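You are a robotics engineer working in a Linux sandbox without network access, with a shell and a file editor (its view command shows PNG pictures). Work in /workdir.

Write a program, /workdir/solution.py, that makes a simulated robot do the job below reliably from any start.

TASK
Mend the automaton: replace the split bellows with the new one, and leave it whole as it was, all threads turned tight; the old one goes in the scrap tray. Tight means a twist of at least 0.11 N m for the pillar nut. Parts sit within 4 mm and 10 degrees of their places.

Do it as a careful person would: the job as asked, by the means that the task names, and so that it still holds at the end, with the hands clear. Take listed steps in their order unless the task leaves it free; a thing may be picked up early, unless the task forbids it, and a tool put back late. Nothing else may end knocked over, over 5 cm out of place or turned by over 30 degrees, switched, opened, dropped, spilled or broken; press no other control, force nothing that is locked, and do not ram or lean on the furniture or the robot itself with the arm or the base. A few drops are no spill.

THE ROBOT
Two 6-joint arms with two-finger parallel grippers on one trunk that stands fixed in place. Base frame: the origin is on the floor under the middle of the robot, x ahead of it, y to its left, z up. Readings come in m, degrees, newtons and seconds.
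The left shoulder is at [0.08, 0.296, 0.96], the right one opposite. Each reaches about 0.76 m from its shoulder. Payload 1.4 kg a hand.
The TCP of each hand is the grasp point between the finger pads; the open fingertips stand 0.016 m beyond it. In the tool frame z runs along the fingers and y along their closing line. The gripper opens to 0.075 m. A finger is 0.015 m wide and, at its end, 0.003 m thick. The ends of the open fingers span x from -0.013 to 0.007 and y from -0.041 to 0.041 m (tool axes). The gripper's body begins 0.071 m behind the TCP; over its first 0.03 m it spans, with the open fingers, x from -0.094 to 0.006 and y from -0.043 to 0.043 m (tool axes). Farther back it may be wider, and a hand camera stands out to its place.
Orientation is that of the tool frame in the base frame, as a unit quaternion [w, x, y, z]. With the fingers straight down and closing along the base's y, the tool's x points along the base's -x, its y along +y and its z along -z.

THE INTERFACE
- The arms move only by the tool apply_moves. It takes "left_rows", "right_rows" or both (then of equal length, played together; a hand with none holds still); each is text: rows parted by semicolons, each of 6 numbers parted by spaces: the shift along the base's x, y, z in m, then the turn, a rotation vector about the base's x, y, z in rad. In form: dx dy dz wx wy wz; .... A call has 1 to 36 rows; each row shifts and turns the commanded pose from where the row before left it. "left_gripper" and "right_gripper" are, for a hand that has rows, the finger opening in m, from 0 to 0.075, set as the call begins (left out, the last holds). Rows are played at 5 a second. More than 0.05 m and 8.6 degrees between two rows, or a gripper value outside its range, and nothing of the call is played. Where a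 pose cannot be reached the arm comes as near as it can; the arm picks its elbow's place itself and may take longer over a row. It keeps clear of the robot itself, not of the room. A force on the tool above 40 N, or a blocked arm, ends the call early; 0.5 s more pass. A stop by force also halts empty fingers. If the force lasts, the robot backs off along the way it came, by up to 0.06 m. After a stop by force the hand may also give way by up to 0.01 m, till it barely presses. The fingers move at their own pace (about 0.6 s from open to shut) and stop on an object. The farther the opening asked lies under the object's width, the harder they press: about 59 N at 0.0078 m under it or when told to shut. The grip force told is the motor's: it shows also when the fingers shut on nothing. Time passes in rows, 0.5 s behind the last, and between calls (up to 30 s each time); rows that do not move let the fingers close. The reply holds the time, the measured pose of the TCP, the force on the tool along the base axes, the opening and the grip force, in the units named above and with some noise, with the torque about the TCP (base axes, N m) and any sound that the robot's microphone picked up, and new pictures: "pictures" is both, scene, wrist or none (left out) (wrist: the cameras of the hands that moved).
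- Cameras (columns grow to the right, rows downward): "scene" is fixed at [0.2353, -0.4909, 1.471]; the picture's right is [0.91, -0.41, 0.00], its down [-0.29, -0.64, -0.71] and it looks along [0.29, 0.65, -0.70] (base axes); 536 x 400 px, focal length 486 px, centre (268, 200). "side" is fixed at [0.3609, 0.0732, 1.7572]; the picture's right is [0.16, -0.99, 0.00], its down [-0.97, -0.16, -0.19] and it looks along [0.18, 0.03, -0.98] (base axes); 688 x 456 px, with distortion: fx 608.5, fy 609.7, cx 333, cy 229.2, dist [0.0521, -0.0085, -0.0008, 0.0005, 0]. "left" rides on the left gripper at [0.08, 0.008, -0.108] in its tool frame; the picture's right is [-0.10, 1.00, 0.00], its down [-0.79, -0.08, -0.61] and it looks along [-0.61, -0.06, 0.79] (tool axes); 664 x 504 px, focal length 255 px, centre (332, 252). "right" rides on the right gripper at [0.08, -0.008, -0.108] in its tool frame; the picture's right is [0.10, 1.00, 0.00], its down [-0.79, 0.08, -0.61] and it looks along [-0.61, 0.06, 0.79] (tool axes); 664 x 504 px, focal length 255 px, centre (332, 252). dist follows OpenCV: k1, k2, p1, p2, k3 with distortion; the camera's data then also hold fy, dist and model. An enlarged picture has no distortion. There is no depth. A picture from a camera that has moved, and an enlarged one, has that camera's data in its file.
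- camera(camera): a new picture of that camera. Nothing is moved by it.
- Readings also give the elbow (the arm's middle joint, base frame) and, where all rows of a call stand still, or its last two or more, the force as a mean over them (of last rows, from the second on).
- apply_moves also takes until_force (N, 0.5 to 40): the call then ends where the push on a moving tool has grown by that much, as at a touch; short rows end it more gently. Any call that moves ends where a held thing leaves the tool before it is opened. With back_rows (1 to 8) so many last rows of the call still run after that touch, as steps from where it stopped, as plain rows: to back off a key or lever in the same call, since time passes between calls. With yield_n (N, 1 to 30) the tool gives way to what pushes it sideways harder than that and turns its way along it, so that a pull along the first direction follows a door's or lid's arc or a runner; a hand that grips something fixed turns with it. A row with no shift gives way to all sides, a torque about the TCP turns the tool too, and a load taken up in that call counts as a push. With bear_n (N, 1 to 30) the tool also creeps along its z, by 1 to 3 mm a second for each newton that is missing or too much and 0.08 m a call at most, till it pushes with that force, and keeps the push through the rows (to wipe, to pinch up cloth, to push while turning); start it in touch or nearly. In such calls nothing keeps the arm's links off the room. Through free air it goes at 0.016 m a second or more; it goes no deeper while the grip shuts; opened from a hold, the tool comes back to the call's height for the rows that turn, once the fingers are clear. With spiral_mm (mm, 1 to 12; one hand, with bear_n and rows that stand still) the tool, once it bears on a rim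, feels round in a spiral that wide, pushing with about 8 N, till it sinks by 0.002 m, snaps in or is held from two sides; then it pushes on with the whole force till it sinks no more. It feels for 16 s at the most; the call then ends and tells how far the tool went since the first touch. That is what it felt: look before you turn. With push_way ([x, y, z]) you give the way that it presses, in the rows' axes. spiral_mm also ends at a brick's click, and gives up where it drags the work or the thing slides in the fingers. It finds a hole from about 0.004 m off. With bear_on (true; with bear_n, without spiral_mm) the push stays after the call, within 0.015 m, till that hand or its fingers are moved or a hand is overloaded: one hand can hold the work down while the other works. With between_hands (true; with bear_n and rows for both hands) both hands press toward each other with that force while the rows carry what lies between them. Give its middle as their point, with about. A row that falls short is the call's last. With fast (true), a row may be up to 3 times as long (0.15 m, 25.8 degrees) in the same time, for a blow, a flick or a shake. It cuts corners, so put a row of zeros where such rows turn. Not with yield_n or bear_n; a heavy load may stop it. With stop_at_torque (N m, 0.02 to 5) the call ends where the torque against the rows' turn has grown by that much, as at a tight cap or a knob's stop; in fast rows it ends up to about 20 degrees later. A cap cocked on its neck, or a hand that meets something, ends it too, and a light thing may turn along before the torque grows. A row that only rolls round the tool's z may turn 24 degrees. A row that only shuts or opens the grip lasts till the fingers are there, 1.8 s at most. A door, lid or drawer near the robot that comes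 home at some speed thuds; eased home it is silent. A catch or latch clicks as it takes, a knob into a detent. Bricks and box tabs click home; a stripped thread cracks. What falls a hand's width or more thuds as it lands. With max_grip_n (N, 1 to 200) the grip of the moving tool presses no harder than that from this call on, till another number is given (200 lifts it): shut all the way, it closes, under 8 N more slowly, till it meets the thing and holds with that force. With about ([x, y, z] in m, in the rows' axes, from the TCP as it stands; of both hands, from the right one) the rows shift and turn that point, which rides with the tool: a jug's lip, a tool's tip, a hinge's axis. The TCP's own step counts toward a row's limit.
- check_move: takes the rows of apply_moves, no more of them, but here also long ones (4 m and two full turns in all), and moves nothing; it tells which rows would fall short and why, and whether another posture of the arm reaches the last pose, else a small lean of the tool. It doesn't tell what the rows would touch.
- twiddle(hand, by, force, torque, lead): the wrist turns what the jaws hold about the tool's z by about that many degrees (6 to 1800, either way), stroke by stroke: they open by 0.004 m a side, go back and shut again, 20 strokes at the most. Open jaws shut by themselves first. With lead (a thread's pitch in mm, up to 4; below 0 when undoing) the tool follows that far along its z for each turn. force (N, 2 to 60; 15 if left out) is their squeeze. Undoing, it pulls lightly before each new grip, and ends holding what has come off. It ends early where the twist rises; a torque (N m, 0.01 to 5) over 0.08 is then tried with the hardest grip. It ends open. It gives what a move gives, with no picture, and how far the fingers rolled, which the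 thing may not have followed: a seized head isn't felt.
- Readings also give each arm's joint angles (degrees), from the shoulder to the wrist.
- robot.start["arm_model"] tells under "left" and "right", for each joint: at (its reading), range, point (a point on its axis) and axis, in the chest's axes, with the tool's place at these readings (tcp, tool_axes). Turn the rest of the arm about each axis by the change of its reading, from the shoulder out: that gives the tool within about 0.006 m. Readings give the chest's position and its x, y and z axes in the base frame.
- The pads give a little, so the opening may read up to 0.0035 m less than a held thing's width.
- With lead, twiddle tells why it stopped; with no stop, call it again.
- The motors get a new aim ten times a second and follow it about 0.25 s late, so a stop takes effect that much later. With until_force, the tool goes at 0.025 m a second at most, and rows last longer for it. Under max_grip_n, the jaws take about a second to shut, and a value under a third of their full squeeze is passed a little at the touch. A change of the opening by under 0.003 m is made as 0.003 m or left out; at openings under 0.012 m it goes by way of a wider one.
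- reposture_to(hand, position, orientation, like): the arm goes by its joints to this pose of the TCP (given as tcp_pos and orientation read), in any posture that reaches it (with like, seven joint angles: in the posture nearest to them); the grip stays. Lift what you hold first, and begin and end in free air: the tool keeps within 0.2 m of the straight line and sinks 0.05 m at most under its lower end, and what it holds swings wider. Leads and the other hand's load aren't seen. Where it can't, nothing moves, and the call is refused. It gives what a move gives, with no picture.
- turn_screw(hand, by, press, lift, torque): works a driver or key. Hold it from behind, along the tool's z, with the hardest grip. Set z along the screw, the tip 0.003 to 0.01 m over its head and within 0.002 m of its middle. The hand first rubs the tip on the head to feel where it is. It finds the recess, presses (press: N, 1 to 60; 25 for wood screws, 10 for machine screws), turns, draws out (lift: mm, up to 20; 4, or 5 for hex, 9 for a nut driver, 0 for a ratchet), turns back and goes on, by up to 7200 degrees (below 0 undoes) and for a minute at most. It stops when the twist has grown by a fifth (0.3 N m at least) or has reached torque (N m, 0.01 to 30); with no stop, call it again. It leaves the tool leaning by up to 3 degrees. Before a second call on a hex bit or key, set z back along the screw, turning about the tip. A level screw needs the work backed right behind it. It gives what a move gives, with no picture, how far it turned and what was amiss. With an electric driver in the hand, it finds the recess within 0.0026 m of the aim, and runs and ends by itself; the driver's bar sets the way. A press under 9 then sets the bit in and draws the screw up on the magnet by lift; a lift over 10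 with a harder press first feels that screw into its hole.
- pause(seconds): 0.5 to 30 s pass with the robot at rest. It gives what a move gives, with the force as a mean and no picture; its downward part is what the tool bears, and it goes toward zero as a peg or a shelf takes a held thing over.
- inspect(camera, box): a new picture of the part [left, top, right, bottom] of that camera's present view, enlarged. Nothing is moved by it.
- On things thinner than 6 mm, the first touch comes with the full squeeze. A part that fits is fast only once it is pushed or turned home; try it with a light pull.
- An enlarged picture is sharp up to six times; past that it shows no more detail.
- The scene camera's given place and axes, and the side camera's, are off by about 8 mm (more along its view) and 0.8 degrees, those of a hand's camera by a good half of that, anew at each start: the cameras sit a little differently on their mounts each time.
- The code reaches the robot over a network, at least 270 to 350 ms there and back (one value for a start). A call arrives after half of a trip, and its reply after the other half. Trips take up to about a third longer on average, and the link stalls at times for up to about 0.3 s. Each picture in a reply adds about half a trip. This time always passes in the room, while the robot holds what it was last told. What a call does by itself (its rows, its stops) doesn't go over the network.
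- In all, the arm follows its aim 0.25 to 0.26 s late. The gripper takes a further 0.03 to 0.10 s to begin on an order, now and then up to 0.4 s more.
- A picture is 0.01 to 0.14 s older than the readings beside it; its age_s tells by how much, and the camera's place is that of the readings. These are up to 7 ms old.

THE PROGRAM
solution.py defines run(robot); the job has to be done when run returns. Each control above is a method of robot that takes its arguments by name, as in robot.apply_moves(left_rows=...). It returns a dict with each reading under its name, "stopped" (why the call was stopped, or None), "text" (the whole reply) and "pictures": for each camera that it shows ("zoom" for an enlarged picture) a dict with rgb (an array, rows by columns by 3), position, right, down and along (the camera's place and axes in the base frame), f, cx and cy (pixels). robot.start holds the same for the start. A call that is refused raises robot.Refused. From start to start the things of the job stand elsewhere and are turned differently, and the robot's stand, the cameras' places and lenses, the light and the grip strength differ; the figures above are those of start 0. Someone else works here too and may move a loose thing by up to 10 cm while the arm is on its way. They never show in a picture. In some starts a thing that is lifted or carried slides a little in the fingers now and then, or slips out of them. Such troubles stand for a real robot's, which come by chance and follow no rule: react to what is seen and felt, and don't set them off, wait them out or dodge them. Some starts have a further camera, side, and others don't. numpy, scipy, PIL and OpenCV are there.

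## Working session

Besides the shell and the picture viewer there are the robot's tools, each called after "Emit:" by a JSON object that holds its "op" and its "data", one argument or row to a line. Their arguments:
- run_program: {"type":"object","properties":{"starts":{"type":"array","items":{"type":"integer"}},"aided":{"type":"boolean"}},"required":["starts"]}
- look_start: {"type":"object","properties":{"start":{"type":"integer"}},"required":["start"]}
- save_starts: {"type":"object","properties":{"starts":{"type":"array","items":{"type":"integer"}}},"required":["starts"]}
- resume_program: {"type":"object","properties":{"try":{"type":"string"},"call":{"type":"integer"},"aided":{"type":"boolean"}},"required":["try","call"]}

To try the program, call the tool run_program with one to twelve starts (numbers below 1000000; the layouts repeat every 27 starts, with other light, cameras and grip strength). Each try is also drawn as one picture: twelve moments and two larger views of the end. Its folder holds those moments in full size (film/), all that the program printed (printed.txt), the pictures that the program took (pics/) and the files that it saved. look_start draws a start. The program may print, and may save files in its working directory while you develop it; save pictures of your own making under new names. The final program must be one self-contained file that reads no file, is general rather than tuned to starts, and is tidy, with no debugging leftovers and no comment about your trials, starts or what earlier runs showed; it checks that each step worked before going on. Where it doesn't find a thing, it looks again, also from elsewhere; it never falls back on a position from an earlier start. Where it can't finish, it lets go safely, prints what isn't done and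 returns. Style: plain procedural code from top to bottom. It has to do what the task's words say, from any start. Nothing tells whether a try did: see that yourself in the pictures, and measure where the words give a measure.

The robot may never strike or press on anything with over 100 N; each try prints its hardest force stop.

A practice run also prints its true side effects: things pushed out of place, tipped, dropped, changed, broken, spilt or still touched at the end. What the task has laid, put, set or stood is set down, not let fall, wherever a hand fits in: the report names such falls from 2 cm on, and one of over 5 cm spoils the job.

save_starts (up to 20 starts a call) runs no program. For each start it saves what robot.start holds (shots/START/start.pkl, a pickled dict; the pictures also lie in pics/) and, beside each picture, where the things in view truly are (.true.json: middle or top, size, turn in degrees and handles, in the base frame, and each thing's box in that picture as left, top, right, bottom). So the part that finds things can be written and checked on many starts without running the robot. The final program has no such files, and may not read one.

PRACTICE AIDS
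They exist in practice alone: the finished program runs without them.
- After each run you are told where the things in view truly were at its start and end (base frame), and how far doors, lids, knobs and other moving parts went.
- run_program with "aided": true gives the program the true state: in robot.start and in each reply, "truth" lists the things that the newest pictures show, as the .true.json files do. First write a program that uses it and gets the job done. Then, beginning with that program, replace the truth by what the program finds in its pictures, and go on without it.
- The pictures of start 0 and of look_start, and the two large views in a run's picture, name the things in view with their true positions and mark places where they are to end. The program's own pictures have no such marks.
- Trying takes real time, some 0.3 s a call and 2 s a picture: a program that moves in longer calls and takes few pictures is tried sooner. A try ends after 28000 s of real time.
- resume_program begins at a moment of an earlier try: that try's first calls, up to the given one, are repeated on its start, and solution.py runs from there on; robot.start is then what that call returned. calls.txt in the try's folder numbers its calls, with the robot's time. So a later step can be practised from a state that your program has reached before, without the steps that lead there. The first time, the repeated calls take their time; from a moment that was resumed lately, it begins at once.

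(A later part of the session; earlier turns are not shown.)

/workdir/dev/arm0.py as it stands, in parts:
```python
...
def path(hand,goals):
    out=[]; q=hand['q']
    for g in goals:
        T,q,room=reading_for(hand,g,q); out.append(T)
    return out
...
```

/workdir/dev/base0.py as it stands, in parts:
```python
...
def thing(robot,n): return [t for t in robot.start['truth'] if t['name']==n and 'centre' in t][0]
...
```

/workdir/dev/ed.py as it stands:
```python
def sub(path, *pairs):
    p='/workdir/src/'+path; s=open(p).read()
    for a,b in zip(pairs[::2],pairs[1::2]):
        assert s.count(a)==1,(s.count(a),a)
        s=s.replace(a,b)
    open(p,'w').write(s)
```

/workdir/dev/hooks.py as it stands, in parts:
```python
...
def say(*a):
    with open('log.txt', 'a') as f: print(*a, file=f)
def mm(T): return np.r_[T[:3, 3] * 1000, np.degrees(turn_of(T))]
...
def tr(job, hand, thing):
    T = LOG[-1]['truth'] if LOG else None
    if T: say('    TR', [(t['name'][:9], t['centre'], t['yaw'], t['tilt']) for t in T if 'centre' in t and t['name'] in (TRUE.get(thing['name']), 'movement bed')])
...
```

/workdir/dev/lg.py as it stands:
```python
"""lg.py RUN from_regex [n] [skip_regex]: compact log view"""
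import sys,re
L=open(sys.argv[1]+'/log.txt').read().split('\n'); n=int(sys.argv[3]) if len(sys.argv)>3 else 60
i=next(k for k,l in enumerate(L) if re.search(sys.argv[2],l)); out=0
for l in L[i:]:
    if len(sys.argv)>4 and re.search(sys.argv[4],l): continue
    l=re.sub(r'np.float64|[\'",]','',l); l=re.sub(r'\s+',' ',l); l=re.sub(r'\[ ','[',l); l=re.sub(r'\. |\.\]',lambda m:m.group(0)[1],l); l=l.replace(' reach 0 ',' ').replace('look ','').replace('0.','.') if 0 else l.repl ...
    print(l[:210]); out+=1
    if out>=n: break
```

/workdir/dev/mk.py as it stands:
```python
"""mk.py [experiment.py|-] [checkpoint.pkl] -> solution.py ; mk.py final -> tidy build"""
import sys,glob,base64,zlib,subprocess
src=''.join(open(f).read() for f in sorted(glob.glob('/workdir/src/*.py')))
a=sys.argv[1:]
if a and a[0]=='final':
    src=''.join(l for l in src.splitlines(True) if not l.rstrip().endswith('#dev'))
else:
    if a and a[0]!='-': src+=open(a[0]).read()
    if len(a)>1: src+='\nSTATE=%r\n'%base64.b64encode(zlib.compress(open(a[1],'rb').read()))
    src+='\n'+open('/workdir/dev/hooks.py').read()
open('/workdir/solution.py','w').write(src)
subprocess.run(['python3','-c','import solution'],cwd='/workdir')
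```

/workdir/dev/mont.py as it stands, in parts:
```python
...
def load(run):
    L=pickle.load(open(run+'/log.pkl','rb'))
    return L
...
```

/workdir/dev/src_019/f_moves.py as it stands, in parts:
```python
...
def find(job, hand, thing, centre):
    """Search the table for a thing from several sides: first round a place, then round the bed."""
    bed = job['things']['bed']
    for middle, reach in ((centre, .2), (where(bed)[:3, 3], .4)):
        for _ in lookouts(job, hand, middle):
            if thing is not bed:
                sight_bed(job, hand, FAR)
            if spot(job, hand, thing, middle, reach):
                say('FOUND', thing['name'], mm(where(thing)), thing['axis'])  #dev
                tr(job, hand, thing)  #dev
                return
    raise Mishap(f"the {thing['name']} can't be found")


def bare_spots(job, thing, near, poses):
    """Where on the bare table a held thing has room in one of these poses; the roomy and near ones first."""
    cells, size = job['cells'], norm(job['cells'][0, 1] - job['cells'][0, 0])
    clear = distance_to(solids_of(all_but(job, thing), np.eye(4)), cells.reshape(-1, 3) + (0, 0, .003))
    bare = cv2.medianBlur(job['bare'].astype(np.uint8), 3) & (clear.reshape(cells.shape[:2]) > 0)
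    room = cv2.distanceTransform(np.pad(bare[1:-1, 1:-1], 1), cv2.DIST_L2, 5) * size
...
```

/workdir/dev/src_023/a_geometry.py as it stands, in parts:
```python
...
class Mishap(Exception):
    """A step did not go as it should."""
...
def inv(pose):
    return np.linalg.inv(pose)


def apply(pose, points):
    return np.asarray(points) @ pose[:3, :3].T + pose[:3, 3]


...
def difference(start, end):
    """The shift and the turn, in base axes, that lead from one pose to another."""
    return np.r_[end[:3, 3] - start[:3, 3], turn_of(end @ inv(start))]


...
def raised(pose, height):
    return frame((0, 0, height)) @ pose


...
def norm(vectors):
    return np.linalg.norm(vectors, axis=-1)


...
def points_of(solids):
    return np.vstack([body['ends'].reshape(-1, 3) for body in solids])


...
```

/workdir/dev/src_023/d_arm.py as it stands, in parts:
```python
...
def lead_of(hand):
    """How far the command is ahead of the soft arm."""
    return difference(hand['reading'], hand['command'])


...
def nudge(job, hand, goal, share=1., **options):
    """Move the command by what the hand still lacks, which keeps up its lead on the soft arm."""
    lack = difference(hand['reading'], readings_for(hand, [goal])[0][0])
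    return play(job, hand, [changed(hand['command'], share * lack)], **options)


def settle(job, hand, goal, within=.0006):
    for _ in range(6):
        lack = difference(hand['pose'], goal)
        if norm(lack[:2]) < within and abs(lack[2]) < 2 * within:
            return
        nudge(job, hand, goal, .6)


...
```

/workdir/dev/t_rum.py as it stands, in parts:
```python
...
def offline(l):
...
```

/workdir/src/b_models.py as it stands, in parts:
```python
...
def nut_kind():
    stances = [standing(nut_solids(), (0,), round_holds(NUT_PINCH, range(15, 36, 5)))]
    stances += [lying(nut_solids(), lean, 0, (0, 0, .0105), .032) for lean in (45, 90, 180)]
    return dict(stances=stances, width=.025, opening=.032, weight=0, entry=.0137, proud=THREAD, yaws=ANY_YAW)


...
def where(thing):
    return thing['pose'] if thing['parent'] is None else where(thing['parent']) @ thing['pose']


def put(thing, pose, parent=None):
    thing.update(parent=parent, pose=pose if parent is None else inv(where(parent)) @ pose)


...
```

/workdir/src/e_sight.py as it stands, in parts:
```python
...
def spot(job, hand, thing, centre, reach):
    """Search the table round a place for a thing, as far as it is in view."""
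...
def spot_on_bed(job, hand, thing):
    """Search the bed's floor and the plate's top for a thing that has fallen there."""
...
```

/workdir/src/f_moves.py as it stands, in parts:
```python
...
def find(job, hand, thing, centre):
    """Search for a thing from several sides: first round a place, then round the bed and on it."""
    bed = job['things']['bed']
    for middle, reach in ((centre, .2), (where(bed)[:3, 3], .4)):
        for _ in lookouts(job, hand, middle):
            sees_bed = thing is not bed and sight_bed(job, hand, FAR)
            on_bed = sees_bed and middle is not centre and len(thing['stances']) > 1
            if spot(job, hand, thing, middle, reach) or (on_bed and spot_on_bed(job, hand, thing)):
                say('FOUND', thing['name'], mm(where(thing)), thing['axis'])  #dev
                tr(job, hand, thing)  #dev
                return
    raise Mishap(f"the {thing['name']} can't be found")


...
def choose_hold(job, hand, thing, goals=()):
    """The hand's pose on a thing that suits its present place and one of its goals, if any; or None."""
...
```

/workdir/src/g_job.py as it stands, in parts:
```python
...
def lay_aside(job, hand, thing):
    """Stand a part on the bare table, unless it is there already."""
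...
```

View /workdir/dev/out.png

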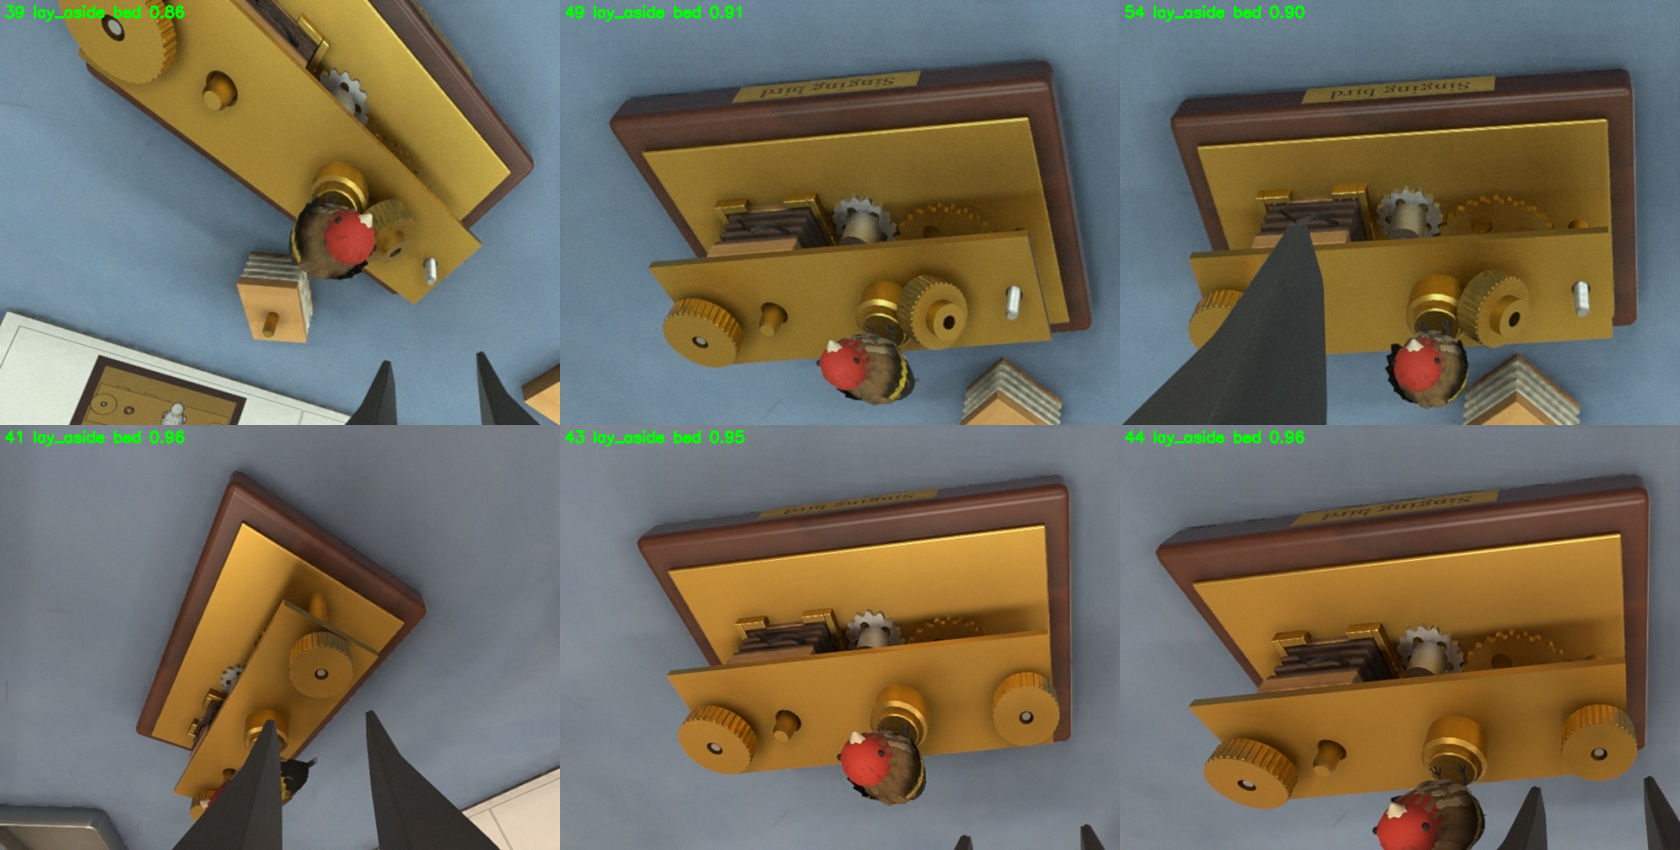

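```bash
cd /workdir && python3 - <<'E'
import sys; sys.path.insert(0,'dev')
from ed import sub
sub('b_models.py',"for lean in (45, 90, 180)]","for lean in (45, 90, 135, 180)]")
E
python3 dev/mk.py - && cd dev && cat > t_rum2.py <<'E'
from t_rum import *
solution.note_fit=lambda job,hand,thing,p,S,O,prior,pose,q,r: q>.7 and print('|',*last[0],'q %.2f'%q,'d %.1f'%(1000*norm((pose-prior)[:3,3])),end=' ')
last=[0]
for run,name,idx in eval(sys.argv[1]):
    L=load('/workdir/runs/'+run); n=0
    idx=next(i for i,l in enumerate(L) if i>=idx and l['things'][name][1] is None and l['tag'].startswith('lay'))
    for i in range(idx,idx+200):
        l=L[i]
        if l.get('thing')!='bed' or l['quality']<.72 or l['true'][2,3]<.9: continue
        job,hand=offline(l); bed=job['things']['bed']; hand['pose']=where(bed)@inv(l['pose'])@l['mount']
        p=pic(l); solution.zoom=lambda *a:p
        solution.say=lambda *a: last.__setitem__(0,(a[0][-4:],a[1][2],*a[2][:3].astype(int)))
        t=time.time(); print(run,i,end=' '); ok=spot_on_bed(job,hand,job['things'][name]); print('=>',ok,'%.0fs'%(time.time()-t))
        if ok:
            J=pickle.load(open('/workdir/runs/'+run+'/ck_0.pkl','rb')); t=J['things'][name]; t.update({k:job['things'][name][k] for k in ('solids','holds','axis','pose')})
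            solution.say=print; print(mm(t['pose']).round(),choose_hold(J,J['hands']['left'],t) is not None)
        n+=1
        if n==7: break
E
python3 t_rum2.py "[('024_start81','left nut',30),('024_start84','left nut',30)]"
```

```text
024_start81 44 | 0.27 -0.7 -3 46 64 q 0.71 d 1.6 | 0.26 0.0 -16 28 64 q 0.78 d 2.1 => False 3s
024_start81 49 | 0.31 -0.7 -6 32 64 q 0.74 d 1.6 | 0.24 0.0 -18 -52 64 q 0.73 d 0.7 => False 4s
024_start81 54 | 0.26 -0.7 -1 32 64 q 0.89 d 2.6 | 0.25 0.7 7 49 64 q 0.84 d 1.1 => True 3s
HOLD left nut yaw 86 tilt 12 ease 1
[ -3.  31.  63.  -6.   3. -81.] True
024_start81 59 | 0.27 0.7 6 50 64 q 0.78 d 0.2 | 0.26 0.7 -21 -56 64 q 0.79 d 2.7 | 0.24 0.0 -23 -53 64 q 0.81 d 2.3 => False 4s
024_start81 72 | 0.39 -0.7 -6 32 64 q 0.71 d 2.1 | 0.34 0.0 -18 -50 64 q 0.73 d 2.4 | 0.28 0.7 -19 -50 64 q 0.76 d 2.6 | 0.26 -0.7 -16 -48 64 q 0.72 d 3.4 => False 4s
024_start81 80 | 0.27 0.0 -19 -54 64 q 0.74 d 0.9 | 0.27 0.7 7 46 64 q 0.87 d 1.4 => True 4s
HOLD left nut yaw -22 tilt 28 ease 1
[ 6. 47. 64. -1.  6.  0.] True
024_start81 93 | 0.29 0.0 0 43 64 q 0.74 d 3.1 => False 4s
024_start84 60 | 0.29 -0.7 -5 32 64 q 0.91 d 2.2 => True 3s
HOLD left nut yaw 92 tilt 21 ease 1
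[ -5.  33.  62.  -2.   4. -64.] True
024_start84 65 | 0.37 -0.7 -10 31 64 q 0.95 d 2.1 => True 4s
HOLD left nut yaw 89 tilt 5 ease 1
[ -8.  32.  64.   4.   3. -89.] True
024_start84 70 | 0.35 0.0 -46 76 24 q 0.79 d 1.0 | 0.34 -0.7 -10 31 64 q 0.94 d 1.4 | 0.26 0.7 -3 36 64 q 0.78 d 2.1 => True 3s
HOLD left nut yaw 88 tilt 5 ease 1
[-10.  32.  66.   1.   2. -91.] True
024_start84 75 | 0.37 0.0 -46 76 24 q 0.71 d 0.4 | 0.36 -0.7 -11 30 64 q 0.84 d 3.1 => True 4s
HOLD left nut yaw 90 tilt 11 ease 1
[-10.  31.  67.   6.  -3. -99.] True
024_start84 83 | 0.39 -0.7 -11 31 64 q 0.90 d 2.2 | 0.28 -0.7 -17 -49 64 q 0.73 d 2.4 => True 4s
HOLD left nut yaw 86 tilt 11 ease 1
[  -9.   31.   63.    3.   -1. -103.] True
024_start84 87 | 0.29 -0.7 -10 31 64 q 0.95 d 1.6 => True 3s
HOLD left nut yaw 88 tilt 5 ease 1
[ -9.  30.  64.  -1.  -0. -90.] True
024_start84 101 | 0.23 -0.7 -11 30 64 q 0.77 d 1.7 => False 3s
```

```bash
cd /workdir && grep -h "CHECKPOINT 0" runs/023_*/log.txt runs/024_*/log.txt | awk '{printf "%s ", $4}'; echo; python3 dev/lg.py runs/024_start84 "FOUND bed" 70 "go h|TR" | cut -c1-100 | sed '/CHECKPOINT 0/q' | tail -60
```

```text
35 36 36 36 36 36 36 36 36 36 36 36 36 36 53 74 36 36 36 36 36 36 36 36 
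FOUND bed [434.46 140.37 736.98 -0 0 -1.95] [0 0 1]
 #9 l bed q 0.94 reach 0.025 [0 -0.3 -0.1 0.2 -2.8 0.1]
 #10 l bed q 0.95 reach 0.012 [4.2 -1.4 1.8 0.2 0.5 0.1]
 #12 l bed q 0.94 reach 0.012 [3.4 -0.8 -2.6 -0.6 0.1 -0.2]
 #14 l bed q 0.88 reach 0.012 [1.9 2.3 0.1 0.2 -0.3 0.1]
 #16 l bed q 0.98 reach 0.012 [-0.9 -0.9 -0.3 0 -0.1 0 ]
 #18 l bed q 0.95 reach 0.012 [0.7 -0.3 0.2 0.2 0.3 0 ]
 comb 0.38 [0 0 1] [576 295 150]
 comb 0.15 [0 0 1] [343 340 15]
 comb 0.15 [0 0 1] [343 282 105]
 comb 0.42 [0 0 1] [577 296 150]
 comb 0.13 [1 0 0] [577 287 -30]
 comb 0.14 [1 0 0] [582 303 60]
 comb 0.19 [0 0 1] [342 333 0]
 #22 l new bellows q 0.24 reach 0.015 [-0.6 -0.5 1.3 0.3 0.3 -3.4]
 comb 0.13 [1 0 0] [345 327 -120]
 #23 l new bellows q 0.03 reach 0.015 [0.9 1.3 -0.5 0 -0.3 1.4]
 comb 0.13 [1 0 0] [357 327 165]
 #24 l new bellows q 0.15 reach 0.015 [7.9 -1.1 1.7 -0.2 -0.5 11.4]
 comb 0.15 [0 0 1] [342 285 165]
 #26 l new bellows q 0.12 reach 0.015 [-1.3 -0.1 1.4 1 -0.1 2.6]
 comb 0.11 [1 0 0] [344 293 75]
 #27 l new bellows q 0.11 reach 0.015 [-0.8 -0.3 0.6 0.4 -0.1 1.8]
 comb 0.17 [1 0 0] [576 295 150]
 comb 0.15 [1 0 0] [343 320 -90]
 comb 0.14 [1 0 0] [351 278 -150]
 comb 0.18 [0 0 1] [342 333 0]
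 #29 l new bellows q 0.24 reach 0.015 [-0.5 -0.9 1.1 0.2 0.2 -3.5]
 comb 0.11 [1 0 0] [333 328 180]
 #30 l new bellows q 0.15 reach 0.015 [1.6 0.5 -0.2 1.6 -1.6 -2.7]
 comb 0.12 [1 0 0] [339 325 -90]
 #31 l new bellows q 0.18 reach 0.015 [3.8 0.7 -1.8 -0.5 -0.1 -3.6]
 comb 0.16 [1 0 0] [339 290 165]
 comb 0.15 [1 0 0] [347 340 -120]
 comb 0.14 [1 0 0] [376 282 -15]
 comb 0.11 [1 0 0] [362 287 180]
 #33 l new bellows q 0.17 reach 0.015 [1.2 -0.9 -2 0.8 -0.5 -3.3]
 #34 l bed q 0.93 reach 0.012 [-0.1 0.6 -0.4 -0.1 -0.1 -0.2]
 comb 0.68 [0 0 1] [576 295 150]
 comb 0.31 [0 0 1] [680 24 75]
 comb 0.29 [0 0 1] [668 -22 90]
 comb 0.54 [0 0 1] [577 295 150]
 #37 l new bellows q 0.99 reach 0.015 [2.9 -0.3 -2.5 -0.4 -1.1 2.9]
 comb 0.19 [1 0 0] [580 292 -30]
 #38 l new bellows q 0.40 reach 0.015 [5 0.3 -3.8 -0.8 -1.5 3.1]
 comb 0.17 [1 0 0] [580 303 60]
 #39 l new bellows q 0.44 reach 0.015 [4.1 -1.4 -2.5 0 -0.3 3.3]
FOUND new bellows [575.89 295.82 730.84 -0 0 152.94] [0 0 1]
CHECKPOINT 0 call 53 wall 360
```

```bash
cd /workdir && grep -H "FAKE DROP plate" runs/0{19,23,24}_*/log.txt | cut -c6-90; for d in runs/024_* runs/023_*; do sed -n '/===== lay_aside plate/,/SPOT/p' $d/log.txt | grep -m5 "^ lift\|^ closed" | sed 's/.*thing \[//; s/\].*//' | awk '{printf "(%s %s %s) ", $1,$2,$3}'; echo ${d:9}; done; python3 dev/lg.py runs/024_start99 "===== lay_aside plate" 16 "TR" | cut -c1-180
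```

```text
019_start28/log.txt:FAKE DROP plate 5 [-36.   1.  93.   0.  -1.  -0.]
019_start30/log.txt:FAKE DROP plate 4 [-30. -28. 100.  -0.   0.  -0.]
019_start33/log.txt:FAKE DROP plate 5 [-45.   4. 102.  -0.  -0.   0.]
019_start37/log.txt:FAKE DROP plate 3 [-15.  -2.  99.  -0.  -0.   0.]
019_start42/log.txt:FAKE DROP plate 2 [-0.  1. 95. -0.  1.  0.]
019_start44/log.txt:FAKE DROP plate 2 [-3.  0. 98. -0.  0.  0.]
019_start45/log.txt:FAKE DROP plate 3 [-15.   5. 100.   1.   0.  -0.]
019_start46/log.txt:FAKE DROP plate 4 [-31.   6. 101.  -0.  -0.   0.]
023_start54/log.txt:FAKE DROP plate 9 [ 0.  2. 93.  1.  0. -0.]
023_start56/log.txt:FAKE DROP plate 9 [ 1. -1. 94. -0. -0. -0.]
023_start58/log.txt:FAKE DROP plate 1 [-120.    9.   47.   -0.   -0.    2.]
023_start60/log.txt:FAKE DROP plate 9 [-1. -1. 76. -0.  0. -0.]
023_start60/log.txt:FAKE DROP plate 9 [-121.  -11.   31.   -0.    0.   -1.]
023_start62/log.txt:FAKE DROP plate 9 [ 0.  0. 93. -0.  0.  0.]
023_start67/log.txt:FAKE DROP plate 9 [-124.  -29.   10.    0.    1.   -0.]
023_start67/log.txt:FAKE DROP plate 9 [-120.  -29.   26.    0.    1.   -0.]
023_start71/log.txt:FAKE DROP plate 9 [-129.   -8.   23.   -0.    0.    0.]
023_start73/log.txt:FAKE DROP plate 1 [-127.   17.   49.   -0.   -0.    1.]
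024_start86/log.txt:FAKE DROP plate 9 [-128.  -49.   31.   -0.    0.    0.]
024_start92/log.txt:FAKE DROP plate 0 [-95. -12.  34.   0.   0.   1.]
024_start99/log.txt:FAKE DROP plate 9 [-5.  3. 81.  1.  2.  0.]
start81
(0. 0. 60.6) (-0.4 0.7 64.2) (-0.7 0.9 72.3) (-1. -2.1 82.) (1.3 -0.3 93.7) start82
start84
(0. 0. 60.6) (-0.6 0.2 64.) (-0.7 0.1 73.8) (-1.3 -1.3 83.9) (-1.5 -0.7 92.8) start86
(0. 0. 60.6) (-0.7 0.4 60.9) (-0.7 1.1 67.8) (-5. 1.9 83.1) (0.6 1.2 93.) start88
(0. 0. 60.6) (-1.3 1. 61.4) (-1.6 1.2 75.) (-1.4 -0.9 85.1) (-1.1 -1.1 92.) start89
(-0. 0. 60.6) (-1. 0.6 61.6) (-0.3 1.8 66.7) (-3.2 2.9 81.2) (-0.2 1.1 93.5) start90
(0. 0. 60.6) (-0.8 0.8 61.4) (-0.4 1. 70.8) (-3.3 2.2 80.8) (-1.8 1.9 92.7) start92
(-0. 0. 60.6) (0.4 0. 60.8) (-0.7 1.7 65.8) (-3.1 3.3 83.6) (0. 0.9 92.7) start95
(0. 0. 60.6) (-0.5 0.7 64.2) (-1.7 0.3 70.8) (-1.4 0.2 84.1) (-0.6 -0.5 91.9) start96
(0. 0. 60.6) (-0.7 0.3 63.8) (-0.5 0.3 74.5) (-3.3 0.5 81.6) (-0.9 -0.6 95.) start97
(-0. -0. 60.6) (-0.3 0.5 61.) (-0.5 1. 70.9) (-0.6 0.3 90.2) start99
(0. 0. 60.6) (-0.6 0.4 60.9) (-1.1 0.7 68.4) (-4.4 1.2 85.1) (2.2 -0.7 100.4) start54
(-0. 0. 60.6) (-1.1 0.4 62.4) (-1.7 1.2 72.3) (0.2 -1.5 87.1) (-0.6 -0.5 91.9) start55
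(0. -0. 60.6) (-0.9 0.7 61.4) (-1.3 0.3 71.9) (-0.9 0.1 84.5) (1.6 -0.7 93.9) start56
(0. 0. 60.6) (-1.3 -0.2 64.1) (-1. 0.4 71.4) (-3.3 0.8 81.2) (1.6 0.3 94.6) start58
(0. 0. 60.6) (-1.5 0.5 61.8) (-0.6 -0.9 78.7) (-0.1 -0.9 59.4) (-0.8 -0.1 59.9) start60
(-0. 0. 60.6) (-0.4 1. 61.2) (-1.7 0.2 73.) (-1.9 0.1 84.) (2. -0.5 99.) start62
(0. 0. 60.6) (-1.4 0.7 61.6) (-0.4 -1.5 72.6) (-0.4 0.1 83.8) (-1.3 0.8 92.1) start64
(-0. -0. 60.6) (-0.4 0.9 61.1) (-0.6 1.9 67.2) (-5.8 1.9 83.3) (-0.6 1.1 91.9) start66
(0. 0. 60.6) (-1.2 0.5 62.4) (-1. -0.7 72.4) (-1.5 0.7 84.7) (-2.1 -0.2 91.9) start67
(0. 0. 60.6) (-1.1 -0.6 63.5) (-1.3 0.5 71.5) (-1.4 0.4 83.9) (0.5 -1. 93.5) start69
(-0. 0. 60.6) (-0.8 1.3 61.) (-1.4 0.9 71.5) (-1.2 0.2 85.5) (0.4 -1.7 92.8) start71
(-0. -0. 60.6) (-0.6 0. 61.4) (-0.4 0.9 72.3) (-0.5 -1.6 90.4) (0.1 0.5 88.4) start73
===== lay_aside plate 577.4
HOLD plate yaw 89 tilt 20 ease 1
 go height 0.155
 #60 l bed q 0.95 reach 0.012 [0.9 2.5 0.2 -0.6 0.2 -0.3]
 #61 l bed q 0.96 reach 0.005 [0.6 0.9 -0.2 -0.2 0.2 0.2]
 #62 l bed q 0.95 reach 0.005 [-0.5 -0.5 -0.1 0 -0.1 0.1]
 round t 597.4 pinch [0.3 30.9 66 ] yaw 90 lag [0.1 1.3 -1.5] F [-2.3 0.5 -0.1] Tz 0.03 gap 0.062 thing [-0 -0 60.6 -0 0 0 ] 
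 closed t 599.2 pinch [0.8 30.8 66 ] yaw 90 lag [-0.4 1.4 -1.5] F [1.2 0.0 1.2] Tz -0.01 gap 0.0456 thing [-0 -0 60.6 -0 0 0 ] 
 lift t 600.9 pinch [-0.3 31.3 66.5] yaw 90 lag [0.8 1 5.9] F [0.4 0.2 -0.9] Tz 0.02 gap 0.0456 thing [-0.3 0.5 61 0.2 0.3 -0.1] 
 lift t 602.9 pinch [-0.5 31.7 76.7] yaw 90 lag [2.1 0.2 11.2] F [0.8 -0.5 -2.8] Tz -0.01 gap 0.0456 thing [-0.5 1 70.9 0.7 0.4 0.1] 
FAKE DROP plate 9 [-5 3 81 1 2 0]
 lift t 606.3 pinch [-0.4 31.1 95.5] yaw 90 lag [3.2 -0.2 5.7] F [0.6 0.0 -1.7] Tz 0.01 gap 0.0616 thing [-0.6 0.3 90.2 -0.2 0.4 -0.2] 
MISHAP the plate has slipped out of the fingers
===== lay_aside plate 606.3
 go height 0.035
 #63 l bed q 0.51 reach 0.012 [1.2 1.6 -0.3 -0.3 -0.3 -0.1]
```

```bash
cd /workdir && grep -A4 "FAKE DROP" runs/024_start84/log.txt | grep =====; head -2 runs/023_start54/calls.txt | cut -c1-150; grep -n " 565\.\| 566\.\| 564\." runs/023_start54/calls.txt | cut -c1-110; grep -n " 579\.\| 580\.\| 578\." runs/023_start56/calls.txt | cut -c1-110; cat > dev/e16.py <<'E'
def on_restore(job):
    t = job['things'][NAME]; put(t, raised(where(t), .033), job['hands']['left'])
def trial(job, hand, thing):
    if not thing.get('begun'):
        thing['begun'] = True; raise Mishap('resumed after a drop')
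    lay_aside(job, hand, thing)
NAME = 'plate'
ONLY = (('left', trial, NAME, 'x'),)
E
python3 dev/mk.py dev/e16.py runs/023_start54/ck_2.pkl
```

```text
===== lay_aside left nut 360.7
1 2.2 s apply_moves
2 2.6 s inspect
255:255 564.3 s apply_moves
256:256 565.6 s apply_moves
257:257 566.7 s apply_moves
268:268 578.7 s apply_moves
269:269 580.0 s apply_moves
```

Emit:
{"op": "resume_program", "data": {
  "try": "023_start54",
  "call": 256,
  "aided": true
}}

```text
start 54: the program ran to its end; ended at 653 s after 54 calls; force stops 0; side effects: none; picture: runs/025_start54/film.png
truly, at the start (base frame, m): great wheel middle [0.538, 0.17, 0.772], turned -90.0 degrees; song pinion middle [0.519, 0.138, 0.774], turned -90.0 degrees; new bellows middle [0.635, 0.173, 0.765], turned 129.0 degrees; top plate middle [0.53, 0.14, 0.809], turned -90.0 degrees; pillar nut middle [0.53, 0.202, 0.811], turned -90.0 degrees; pillar nut middle [0.53, 0.078, 0.811], turned -90.0 degrees; clockwork finch middle [0.531, 0.152, 0.837], turned -90.0 degrees; split bellows middle [0.53, 0.104, 0.789], turned -90.0 degrees; scrap top [0.476, -0.131, 0.744], turned -54.0 degrees; movement bed middle [0.53, 0.14, 0.779], turned -90.0 degrees; scrap tray middle [0.476, -0.131, 0.751], turned -54.0 degrees; finch rest middle [0.554, 0.423, 0.749], turned -87.0 degrees
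truly, at the end (base frame, m): great wheel middle [0.537, 0.169, 0.772], turned -90.0 degrees; song pinion middle [0.518, 0.138, 0.774], turned -90.0 degrees; new bellows middle [0.635, 0.173, 0.765], turned 129.0 degrees; top plate middle [0.399, 0.147, 0.749], turned -90.0 degrees; pillar nut middle [0.541, 0.266, 0.752], turned -148.0 degrees; pillar nut middle [0.485, -0.011, 0.747], turned -177.0 degrees; clockwork finch middle [0.401, 0.159, 0.777], turned -92.0 degrees; split bellows middle [0.528, 0.104, 0.789], turned -90.0 degrees; scrap top [0.476, -0.131, 0.744], turned -54.0 degrees; scrap tray middle [0.476, -0.131, 0.751], turned -54.0 degrees; finch rest middle [0.554, 0.423, 0.749], turned -87.0 degrees; movement bed middle [0.529, 0.139, 0.779], turned -90.0 degrees
Trying again: resumed after a drop.
The bellows is changed and both nuts are tight.
```

```bash
cd /workdir; grep " 360.7" runs/024_start84/calls.txt; python3 dev/mk.py dev/e16.py runs/023_start56/ck_2.pkl
```

```text
136 360.7 s apply_moves
```

Emit:
{"op": "resume_program", "data": {
  "try": "023_start56",
  "call": 269,
  "aided": true
}}

```text
start 56: the program ran to its end; ended at 721 s after 86 calls; force stops 0; side effects: none; picture: runs/026_start56/film.png
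truly, at the start (base frame, m): great wheel middle [0.438, 0.07, 0.772], turned -90.0 degrees; song pinion middle [0.419, 0.038, 0.774], turned -90.0 degrees; new bellows middle [0.495, 0.216, 0.765], turned 3.0 degrees; top plate middle [0.43, 0.04, 0.809], turned -90.0 degrees; pillar nut middle [0.43, 0.102, 0.811], turned -90.0 degrees; pillar nut middle [0.43, -0.022, 0.811], turned -90.0 degrees; clockwork finch middle [0.431, 0.052, 0.837], turned -90.0 degrees; split bellows middle [0.43, 0.004, 0.789], turned -90.0 degrees; scrap top [0.422, -0.25, 0.744], turned -75.0 degrees; finch rest middle [0.412, 0.282, 0.749], turned -106.0 degrees; movement bed middle [0.43, 0.04, 0.779], turned -90.0 degrees; scrap tray middle [0.422, -0.25, 0.751], turned -75.0 degrees; automaton leaflet middle [0.663, -0.004, 0.873], turned -95.0 degrees
truly, at the end (base frame, m): great wheel middle [0.436, 0.069, 0.772], turned -90.0 degrees; song pinion middle [0.417, 0.038, 0.774], turned -90.0 degrees; new bellows middle [0.495, 0.216, 0.765], turned 3.0 degrees; top plate middle [0.433, 0.039, 0.823], turned -91.0 degrees; pillar nut middle [0.38, 0.187, 0.747], turned 157.0 degrees; pillar nut middle [0.353, -0.093, 0.747], turned 155.0 degrees; clockwork finch middle [0.452, 0.051, 0.846], turned -90.0 degrees; split bellows middle [0.428, 0.004, 0.789], turned -90.0 degrees; scrap top [0.422, -0.25, 0.744], turned -75.0 degrees; scrap tray middle [0.422, -0.25, 0.751], turned -75.0 degrees; finch rest middle [0.412, 0.282, 0.749], turned -106.0 degrees; movement bed middle [0.428, 0.039, 0.779], turned -90.0 degrees
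Trying again: resumed after a drop.
Trying again: the hand can't get at the plate.
Trying again: the hand can't get at the plate.
Trying again: the hand can't get at the plate.
Trying again: the hand can't get at the plate.
Stopped: the hand can't get at the plate. Not done: x.
```

```bash
cd /workdir; sed -i "s/^NAME = 'plate'/NAME = 'left nut'/" dev/e16.py && python3 dev/mk.py dev/e16.py runs/024_start84/ck_0.pkl
```

```text
(no output)
```

Emit:
{"op": "resume_program", "data": {
  "try": "024_start84",
  "call": 136,
  "aided": true
}}

```text
start 84: the program ran to its end; ended at 833 s after 181 calls; force stops 1, the hardest at 64 N; side effects: none; picture: runs/027_start84/film.png
truly, at the start (base frame, m): great wheel middle [0.438, 0.17, 0.772], turned -90.0 degrees; song pinion middle [0.419, 0.138, 0.774], turned -90.0 degrees; new bellows middle [0.567, 0.299, 0.765], turned 65.0 degrees; top plate middle [0.43, 0.14, 0.809], turned -90.0 degrees; pillar nut middle [0.43, 0.202, 0.811], turned -90.0 degrees; pillar nut middle [0.43, 0.078, 0.811], turned -90.0 degrees; clockwork finch middle [0.431, 0.152, 0.837], turned -90.0 degrees; split bellows middle [0.43, 0.104, 0.789], turned -90.0 degrees; scrap top [0.355, -0.166, 0.744], turned -65.0 degrees; finch rest middle [0.329, 0.31, 0.749], turned -92.0 degrees; movement bed middle [0.43, 0.14, 0.779], turned -90.0 degrees; scrap tray middle [0.355, -0.166, 0.751], turned -65.0 degrees
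truly, at the end (base frame, m): great wheel middle [0.436, 0.17, 0.772], turned -89.0 degrees; song pinion middle [0.418, 0.138, 0.774], turned -89.0 degrees; new bellows middle [0.567, 0.299, 0.765], turned 65.0 degrees; top plate middle [0.429, 0.139, 0.809], turned -89.0 degrees; pillar nut middle [0.54, 0.147, 0.747], turned 117.0 degrees; pillar nut middle [0.429, 0.077, 0.811], turned -89.0 degrees; clockwork finch middle [0.429, 0.151, 0.837], turned -90.0 degrees; split bellows middle [0.429, 0.103, 0.789], turned -89.0 degrees; scrap top [0.355, -0.166, 0.744], turned -65.0 degrees; finch rest middle [0.329, 0.31, 0.749], turned -92.0 degrees; scrap tray middle [0.355, -0.166, 0.751], turned -65.0 degrees; movement bed middle [0.428, 0.139, 0.779], turned -89.0 degrees
Trying again: resumed after a drop.
Trying again: the fingers have missed the left nut.
The bellows is changed and both nuts are tight.
```

```bash
cd /workdir && python3 dev/lg.py runs/027_start84 "FOUND" 50 "comb|rumm" | cut -c1-200
```

```text
FOUND left nut [430.96 171.92 798.11 -5.68 3.09 -66.65] [0.71 0 -0.71]
 TR [(pillar nu [0.42 0.173 0.818] -161.0 140) (pillar nu [0.429 0.078 0.811] -89.0 0) (movement [0.428 0.139 0.779] -89.0 0)]
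HOLD left nut yaw 92 tilt 21 ease 1
 go height 0.155
 #99 l bed q 0.97 reach 0.012 [-1.4 1.1 0.1 -0.1 0.1 -0.4]
 #100 l bed q 0.99 reach 0.005 [0.6 2.6 1 -0.6 -0.4 -0.1]
 #101 l bed q 0.99 reach 0.005 [-0.7 0 0.2 -0.2 -0.1 0 ]
 round t 733.9 pinch [0.8 31.6 82.5] yaw 94 lag [-20.4 1.8 -47.7] F [-7.2 5.6 26.9] Tz 0.0 gap 0.0318 thing [-4.6 31.4 61.1 -5.7 3 -64.7] 
STOP stopped in row 1 (left hand): the force on the tool passed its limit at 64 N (the readings are from after the stop); the commanded pose is now the measured one []
 closed t 735.1 pinch [8.2 29.5 73.2] yaw 95 lag [0 0 0] F [0.9 -0.6 -7.1] Tz 0.07 gap 0.0 thing [-4.6 31.4 61.1 -5.7 3 -64.7] 
MISHAP the fingers have missed the left nut
 TR [(pillar nu [0.425 0.174 0.811] -149.0 180) (pillar nu [0.429 0.078 0.811] -89.0 0) (movement [0.428 0.139 0.779] -89.0 0)]
===== trial left nut 735.1
 #102 l bed q 0.98 reach 0.012 [0.4 -0.9 0.1 0.2 -0.1 -0.2]
 #103 l bed q 0.98 reach 0.005 [-0.3 -0.3 0.1 0.2 -0.1 -0.1]
 #104 l left nut q -1.00 reach 0.005 [0 0 0 -0 0 0]
 #105 l left nut q -1.00 reach 0.015 [0 0 0 -0 0 0]
 #106 l left nut q -1.00 reach 0.005 [0 0 0 -0 0 0]
 #107 l left nut q -1.00 reach 0.015 [0 0 0 -0 0 0]
 go height 0.155
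 #108 l bed q 0.94 reach 0.005 [0.9 1.9 -0.4 -0.2 0.3 -0.3]
 #109 l left nut q 0.21 reach 0.005 [0.3 -0.3 0.3 1.5 0.8 0.4]
 #110 l left nut q 0.22 reach 0.015 [0.2 -0.4 0.1 1.6 1.9 0 ]
 #111 l left nut q 0.25 reach 0.005 [-0.4 -1.9 0 8 6.1 1.4]
 #112 l left nut q 0.23 reach 0.015 [-0.3 -2.7 0.4 8 3.2 6.9]
 go height 0.035
 #113 l bed q 0.88 reach 0.005 [0 0.4 -0.5 -0.1 -0.2 -0.3]
 #114 l left nut q 0.10 reach 0.005 [1.2 -3.5 2.2 3.1 0.4 0.2]
 #115 l left nut q 0.27 reach 0.015 [0.7 -5.5 3.6 6.7 1.5 -1.2]
 #116 l left nut q 0.09 reach 0.005 [2 -4.2 1.8 1.8 -0.7 0.7]
 #117 l left nut q 0.26 reach 0.015 [0.1 -4.2 2.6 12.3 10.1 -6.2]
 go height 0.035
 #118 l bed q 0.96 reach 0.005 [0.2 1.9 -0.6 -0.3 -0.3 -0 ]
 #119 l left nut q 0.16 reach 0.005 [0.8 -2.4 1.3 2.2 1.2 -0 ]
 #120 l left nut q 0.13 reach 0.015 [6.2 -5.2 9.4 14.5 10.6 -4.6]
 #121 l left nut q 0.36 reach 0.005 [2.9 -6.9 2.6 -10.7 -7.1 6.9]
 #122 l left nut q 0.14 reach 0.015 [0.8 -2.8 1.7 0.7 0.6 3.4]
 TR [(pillar nu [0.54 0.147 0.747] 117.0 180) (pillar nu [0.429 0.077 0.811] -89.0 0) (movement [0.428 0.139 0.779] -89.0 0)]
 go height 0.035
 #123 l bed q 0.97 reach 0.012 [0.3 -0.6 0.5 0.1 0.3 0 ]
 #126 l left nut q 0.15 reach 0.015 [-0.6 -0.6 0.4 0.1 0.1 -4.7]
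 #127 l left nut q 0.25 reach 0.015 [-0.8 -1.4 0.9 0.3 0.2 6.9]
 #128 l left nut q 0.26 reach 0.015 [0.1 -0.5 0.4 0.2 -0.6 -5 ]
 #129 l left nut q 0.23 reach 0.015 [-0.9 -0.4 0.5 -0.4 -1.7 -2 ]
 #130 l left nut q 0.14 reach 0.015 [-0.3 -0.9 0.2 0.1 0 3.3]
 #132 l left nut q 0.24 reach 0.015 [0.1 3.9 0.6 0.3 0.3 -0.4]
 go height 0.035
 #134 l bed q 0.93 reach 0.012 [0.2 0.8 -0.3 -0.2 -0.2 -0.5]
 #137 l left nut q 0.82 reach 0.015 [5.6 -3.5 -7.1 0.6 1 -1.6]
 #138 l left nut q 0.85 reach 0.015 [5.6 -3 -6 0.1 0 5 ]
```

```bash
cd /workdir && grep -h "^ round" runs/02[34]_*/log.txt runs/019_*/log.txt | sed 's/.*lag \[//; s/\].*//' | awk '{print int(sqrt($1*$1+$2*$2+$3*$3))}' | sort -n | uniq -c | tr '\n' ';'; python3 - <<'E'
import sys; sys.path.insert(0,'dev')
from ed import sub
sub('d_arm.py','''    for _ in range(6):
        lack = difference(hand['pose'], goal)
        if norm(lack[:2]) < within and abs(lack[2]) < 2 * within:
            return
        nudge(job, hand, goal, .6)
''','''    """Bring the empty hand to a pose by small corrections, without forcing it."""
    for _ in range(6):
        lack = difference(hand['pose'], goal)
        if (norm(lack[:2]) < within and abs(lack[2]) < 2 * within) or norm(lead_of(hand)[:3]) > .009:
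            break
        nudge(job, hand, goal, .6)
    if norm(difference(hand['pose'], goal)[:3]) > .005:
        raise Mishap(f"something is in the way of the {hand['name']} fingers")
''')
sub('f_moves.py','''    """Search for a thing from several sides: first round a place, then round the bed and on it."""
    bed = job['things']['bed']
''','''    """Search for a thing from several sides: first round a place, then round the bed and on it.

    Among the works a thing is easily mistaken, so there the search goes on till two sightings agree.
    """
    bed, sightings = job['things']['bed'], []
''','''            on_bed = sees_bed and middle is not centre and len(thing['stances']) > 1
            if spot(job, hand, thing, middle, reach) or (on_bed and spot_on_bed(job, hand, thing)):
                say('FOUND', thing['name'], mm(where(thing)), thing['axis'])  #dev
                tr(job, hand, thing)  #dev
                return
    raise Mishap(f"the {thing['name']} can't be found")
''','''            if spot(job, hand, thing, middle, reach):
                say('FOUND', thing['name'], mm(where(thing)), thing['axis'])  #dev
                tr(job, hand, thing)  #dev
                return
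            if sees_bed and middle is not centre and len(thing['stances']) > 1 and spot_on_bed(job, hand, thing):
                say('FOUND on bed', thing['name'], mm(where(thing)), thing['axis'])  #dev
                sightings.append(apply(where(thing), points_of(thing['solids'])).mean(0))
                if any(norm(other - sightings[-1]) < .004 for other in sightings[:-1]):
                    return
    if not sightings:
        raise Mishap(f"the {thing['name']} can't be found")
''')
E
grep -H "^ round" runs/02[34]_*/log.txt | awk '{s=$0; sub(/.*lag \[/,"",s); sub(/\].*/,"",s); split(s,a," "); if (sqrt(a[1]^2+a[2]^2+a[3]^2)>6.5) print}' | sed 's/  */ /g' | cut -c6-200
```

```text
     12 0;     62 1;     90 2;     81 3;     55 4;     36 5;     22 6;      8 7;     11 8;      5 9;      1 10;      2 11;      1 12;      1 15;      1 45;      1 54;      1 60;      1 67;023_start55/log.txt: round t 719.0 pinch [140.8 -46.8 46.1] yaw -12 lag [-0.8 5.2 -7.8] F [-0.1, -1.8, 2.5] Tz 0.01 gap 0.0231 thing [139.8 -46.2 1.5 -0. -0. 33.3] 
023_start66/log.txt: round t 786.4 pinch [135.7 81.5 47.1] yaw -29 lag [-7.7 4. -2.8] F [2.2, 0.4, 1.2] Tz 0.02 gap 0.0221 thing [135.4 81.9 2.6 -0. 0. 151.5] 
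023_start66/log.txt: round t 864.7 pinch [142.3 130.3 20.2] yaw 103 lag [-7.4 5.2 -7. ] F [-3.4, 0.1, 0.6] Tz 0.03 gap 0.0221 thing [146.7 109.3 3.3 -0. 0. 101.3] 
023_start66/log.txt: round t 966.7 pinch [-24.7 183.9 42.2] yaw -13 lag [-8.9 7.7 -9.8] F [-2.4, -0.2, 2.8] Tz 0.01 gap 0.0217 thing [-25.2 184.6 -1.7 -0. -0. 16.7] 
023_start66/log.txt: round t 1033.7 pinch [-104.4 3.9 12.7] yaw 90 lag [-7.9 6. -5.6] F [0.8, -0.1, 0.5] Tz -0.01 gap 0.0616 thing [-104.3 -26.7 1. -0. -0. 0. ] 
023_start67/log.txt: round t 703.1 pinch [ 98. 139.1 43.9] yaw -25 lag [-4.8 3.1 -3.2] F [-0.9, -1.3, 0.6] Tz 0.01 gap 0.0226 thing [ 97.1 139.7 0.3 -0. -0. 170.5] 
023_start73/log.txt: round t 704.3 pinch [ 0.2 -35.5 68.1] yaw 30 lag [ 2.9 -1.2 -6.2] F [0.4, -0.4, 1.2] Tz -0.04 gap 0.0226 thing [ 0. -36. 24. 0. -0. 0.] 
024_start82/log.txt: round t 767.8 pinch [138.3 -50.8 45.6] yaw -12 lag [-3.3 2.9 -8.9] F [-12.1, 7.6, 0.8] Tz -0.05 gap 0.0224 thing [137.6 -50.5 1.6 -0. -0. 32.8] 
024_start88/log.txt: round t 790.2 pinch [ 63.7 224.1 44.6] yaw -6 lag [-3.2 2.3 -6.8] F [-2.3, -0.1, 1.6] Tz 0.01 gap 0.0216 thing [ 63.3 224.9 0.2 0. -0. 8.7] 
024_start90/log.txt: round t 774.4 pinch [ 43.1 243.1 43. ] yaw -25 lag [ 0.4 -3.5 -6.7] F [-2.1, -0.2, 1.5] Tz 0.01 gap 0.0216 thing [ 43.4 242.6 -1.4 0. 0. -9.6] 
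024_start92/log.txt: round t 1552.9 pinch [ -0.2 -62.1 80.3] yaw -0 lag [1.2 1.9 6.2] F [-0.6, 0.0, -0.7] Tz 0.0 gap 0.0324 thing [ -0. -62. 69.3 -0. 0. -0. ] 
```

```bash
cd /workdir && python3 - <<'E'
import sys; sys.path.insert(0,'dev')
from ed import sub
sub('d_arm.py','''        if (norm(lack[:2]) < within and abs(lack[2]) < 2 * within) or norm(lead_of(hand)[:3]) > .009:
''','''        blocked = hand['force'][2] > 7 or norm(lead_of(hand)[:3]) > .018
        if blocked or (norm(lack[:2]) < within and abs(lack[2]) < 2 * within):
''')
E
grep -H "^ round" runs/019_*/log.txt | awk '{s=$0; sub(/.*lag \[/,"",s); sub(/\].*/,"",s); split(s,a," "); if (sqrt(a[1]^2+a[2]^2+a[3]^2)>20) print}' | sed 's/  */ /g' | cut -c6-200
echo; for k in aim stall shift lift sink cw tight; do echo -n "$k: "; grep -h "^ $k" runs/02[34]_*/log.txt | sed 's/.*lag \[//; s/\].*//' | awk '{print int(sqrt($1*$1+$2*$2+$3*$3)/3)*3}' | sort -n | uniq -c | tr -s ' ' | tr '\n' ';'; echo; done
grep -h "^ tight" runs/024_*/log.txt | awk '{for(i=1;i<NF;i++) if($i=="Tz") printf "%s ", $(i+1)}' | fold -w 3000; echo; grep -h "STOP" runs/024_*/log.txt | cut -c1-100 | sed 's/[0-9.]\+/N/g' | sort | uniq -c
```

```text
019_start42/log.txt: round t 1657.5 pinch [ -1.4 -150.9 18.5] yaw 18 lag [-45.7 -22. -33.5] F [2.3, 0.8, 7.1] Tz 0.06 gap 0.032 thing [ -10.8 -155.7 1.2 0. 0. -12.4] 
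019_start42/log.txt: round t 2058.8 pinch [ 2.8 -99.4 21.8] yaw 117 lag [-10.6 5.4 -43.4] F [-1.8, -7.0, 16.2] Tz -0.01 gap 0.031 thing [ -0.9 -95.8 0.5 0. 0. -62.3] 
019_start45/log.txt: round t 321.7 pinch [-30.5 107.2 19.6] yaw -21 lag [ 5. -39.9 -36.4] F [-4.6, 12.6, 21.3] Tz 0.11 gap 0.031 thing [-29. 97.1 1.3 -0. -0. -6.7] 
019_start46/log.txt: round t 2742.0 pinch [-36.8 103.7 23.7] yaw -20 lag [ 1. 5.7 -66.9] F [-9.2, 5.3, 28.4] Tz -0.22 gap 0.0218 thing [-56.8 112.3 -5.2 0. 0. -19.2] 

aim:  70 0; 122 3; 16 6; 23 9; 11 12; 4 15;
stall:  8 0; 50 3; 96 6; 67 9; 9 12;
shift:  23 0; 70 3; 99 6; 36 9; 1 12; 1 15;
lift:  87 0; 353 3; 235 6; 66 9; 30 12; 20 15; 2 18;
sink:  686 0; 869 3; 427 6; 216 9; 43 12; 4 15;
cw:  390 0; 126 3; 18 6;
tight:  171 0; 21 3;
0.22 0.27 0.28 0.33 0.18 0.26 0.35 0.34 0.25 0.29 0.44 0.06 0.08 0.08 0.02 0.03 0.2 0.16 0.22 0.32 0.28 0.19 0.25 0.23 0.3 0.31 0.14 0.15 0.08 0.04 0.01 0.05 0.14 0.19 0.23 0.26 0.31 0.31 0.21 0.29 0.33 0.25 0.27 0.22 0.24 0.19 0.02 0.1 0.08 0.02 0.0 0.12 0.3 0.36 0.23 0.28 0.33 -0.08 0.1 0.16 0.17 0.16 0.24 0.18 0.22 0.27 0.29 0.4 0.22 0.25 0.24 0.24 0.2 0.19 0.16 0.1 0.03 0.0 -0.04 0.09 0.26 0.33 0.33 0.16 0.11 0.08 0.03 0.07 -0.05 0.15 0.21 0.25 0.29 0.25 0.37 0.52 0.03 0.0 0.03 0.17 0.24 0.21 0.27 0.33 0.34 0.07 0.08 0.04 0.01 0.0 0.18 0.22 0.27 0.29 0.38 -0.02 0.03 0.14 0.25 0.21 0.27 0.29 0.33 0.29 0.31 0.08 0.04 0.02 0.1 0.21 0.21 0.29 0.31 0.14 0.27 0.29 0.33 
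      1 STOP None ["right hand out of reach, approached as far as the arm can: row N (row N: the arm can't t
      1 STOP stopped in row N (left hand): the held thing left the tool; the commanded pose is now the meas
     10 STOP stopped in row N (left hand): the torque grew by the amount asked; the commanded pose is now t
      8 STOP stopped in row N (left hand): the torque grew by the amount asked; the commanded pose is now th
```

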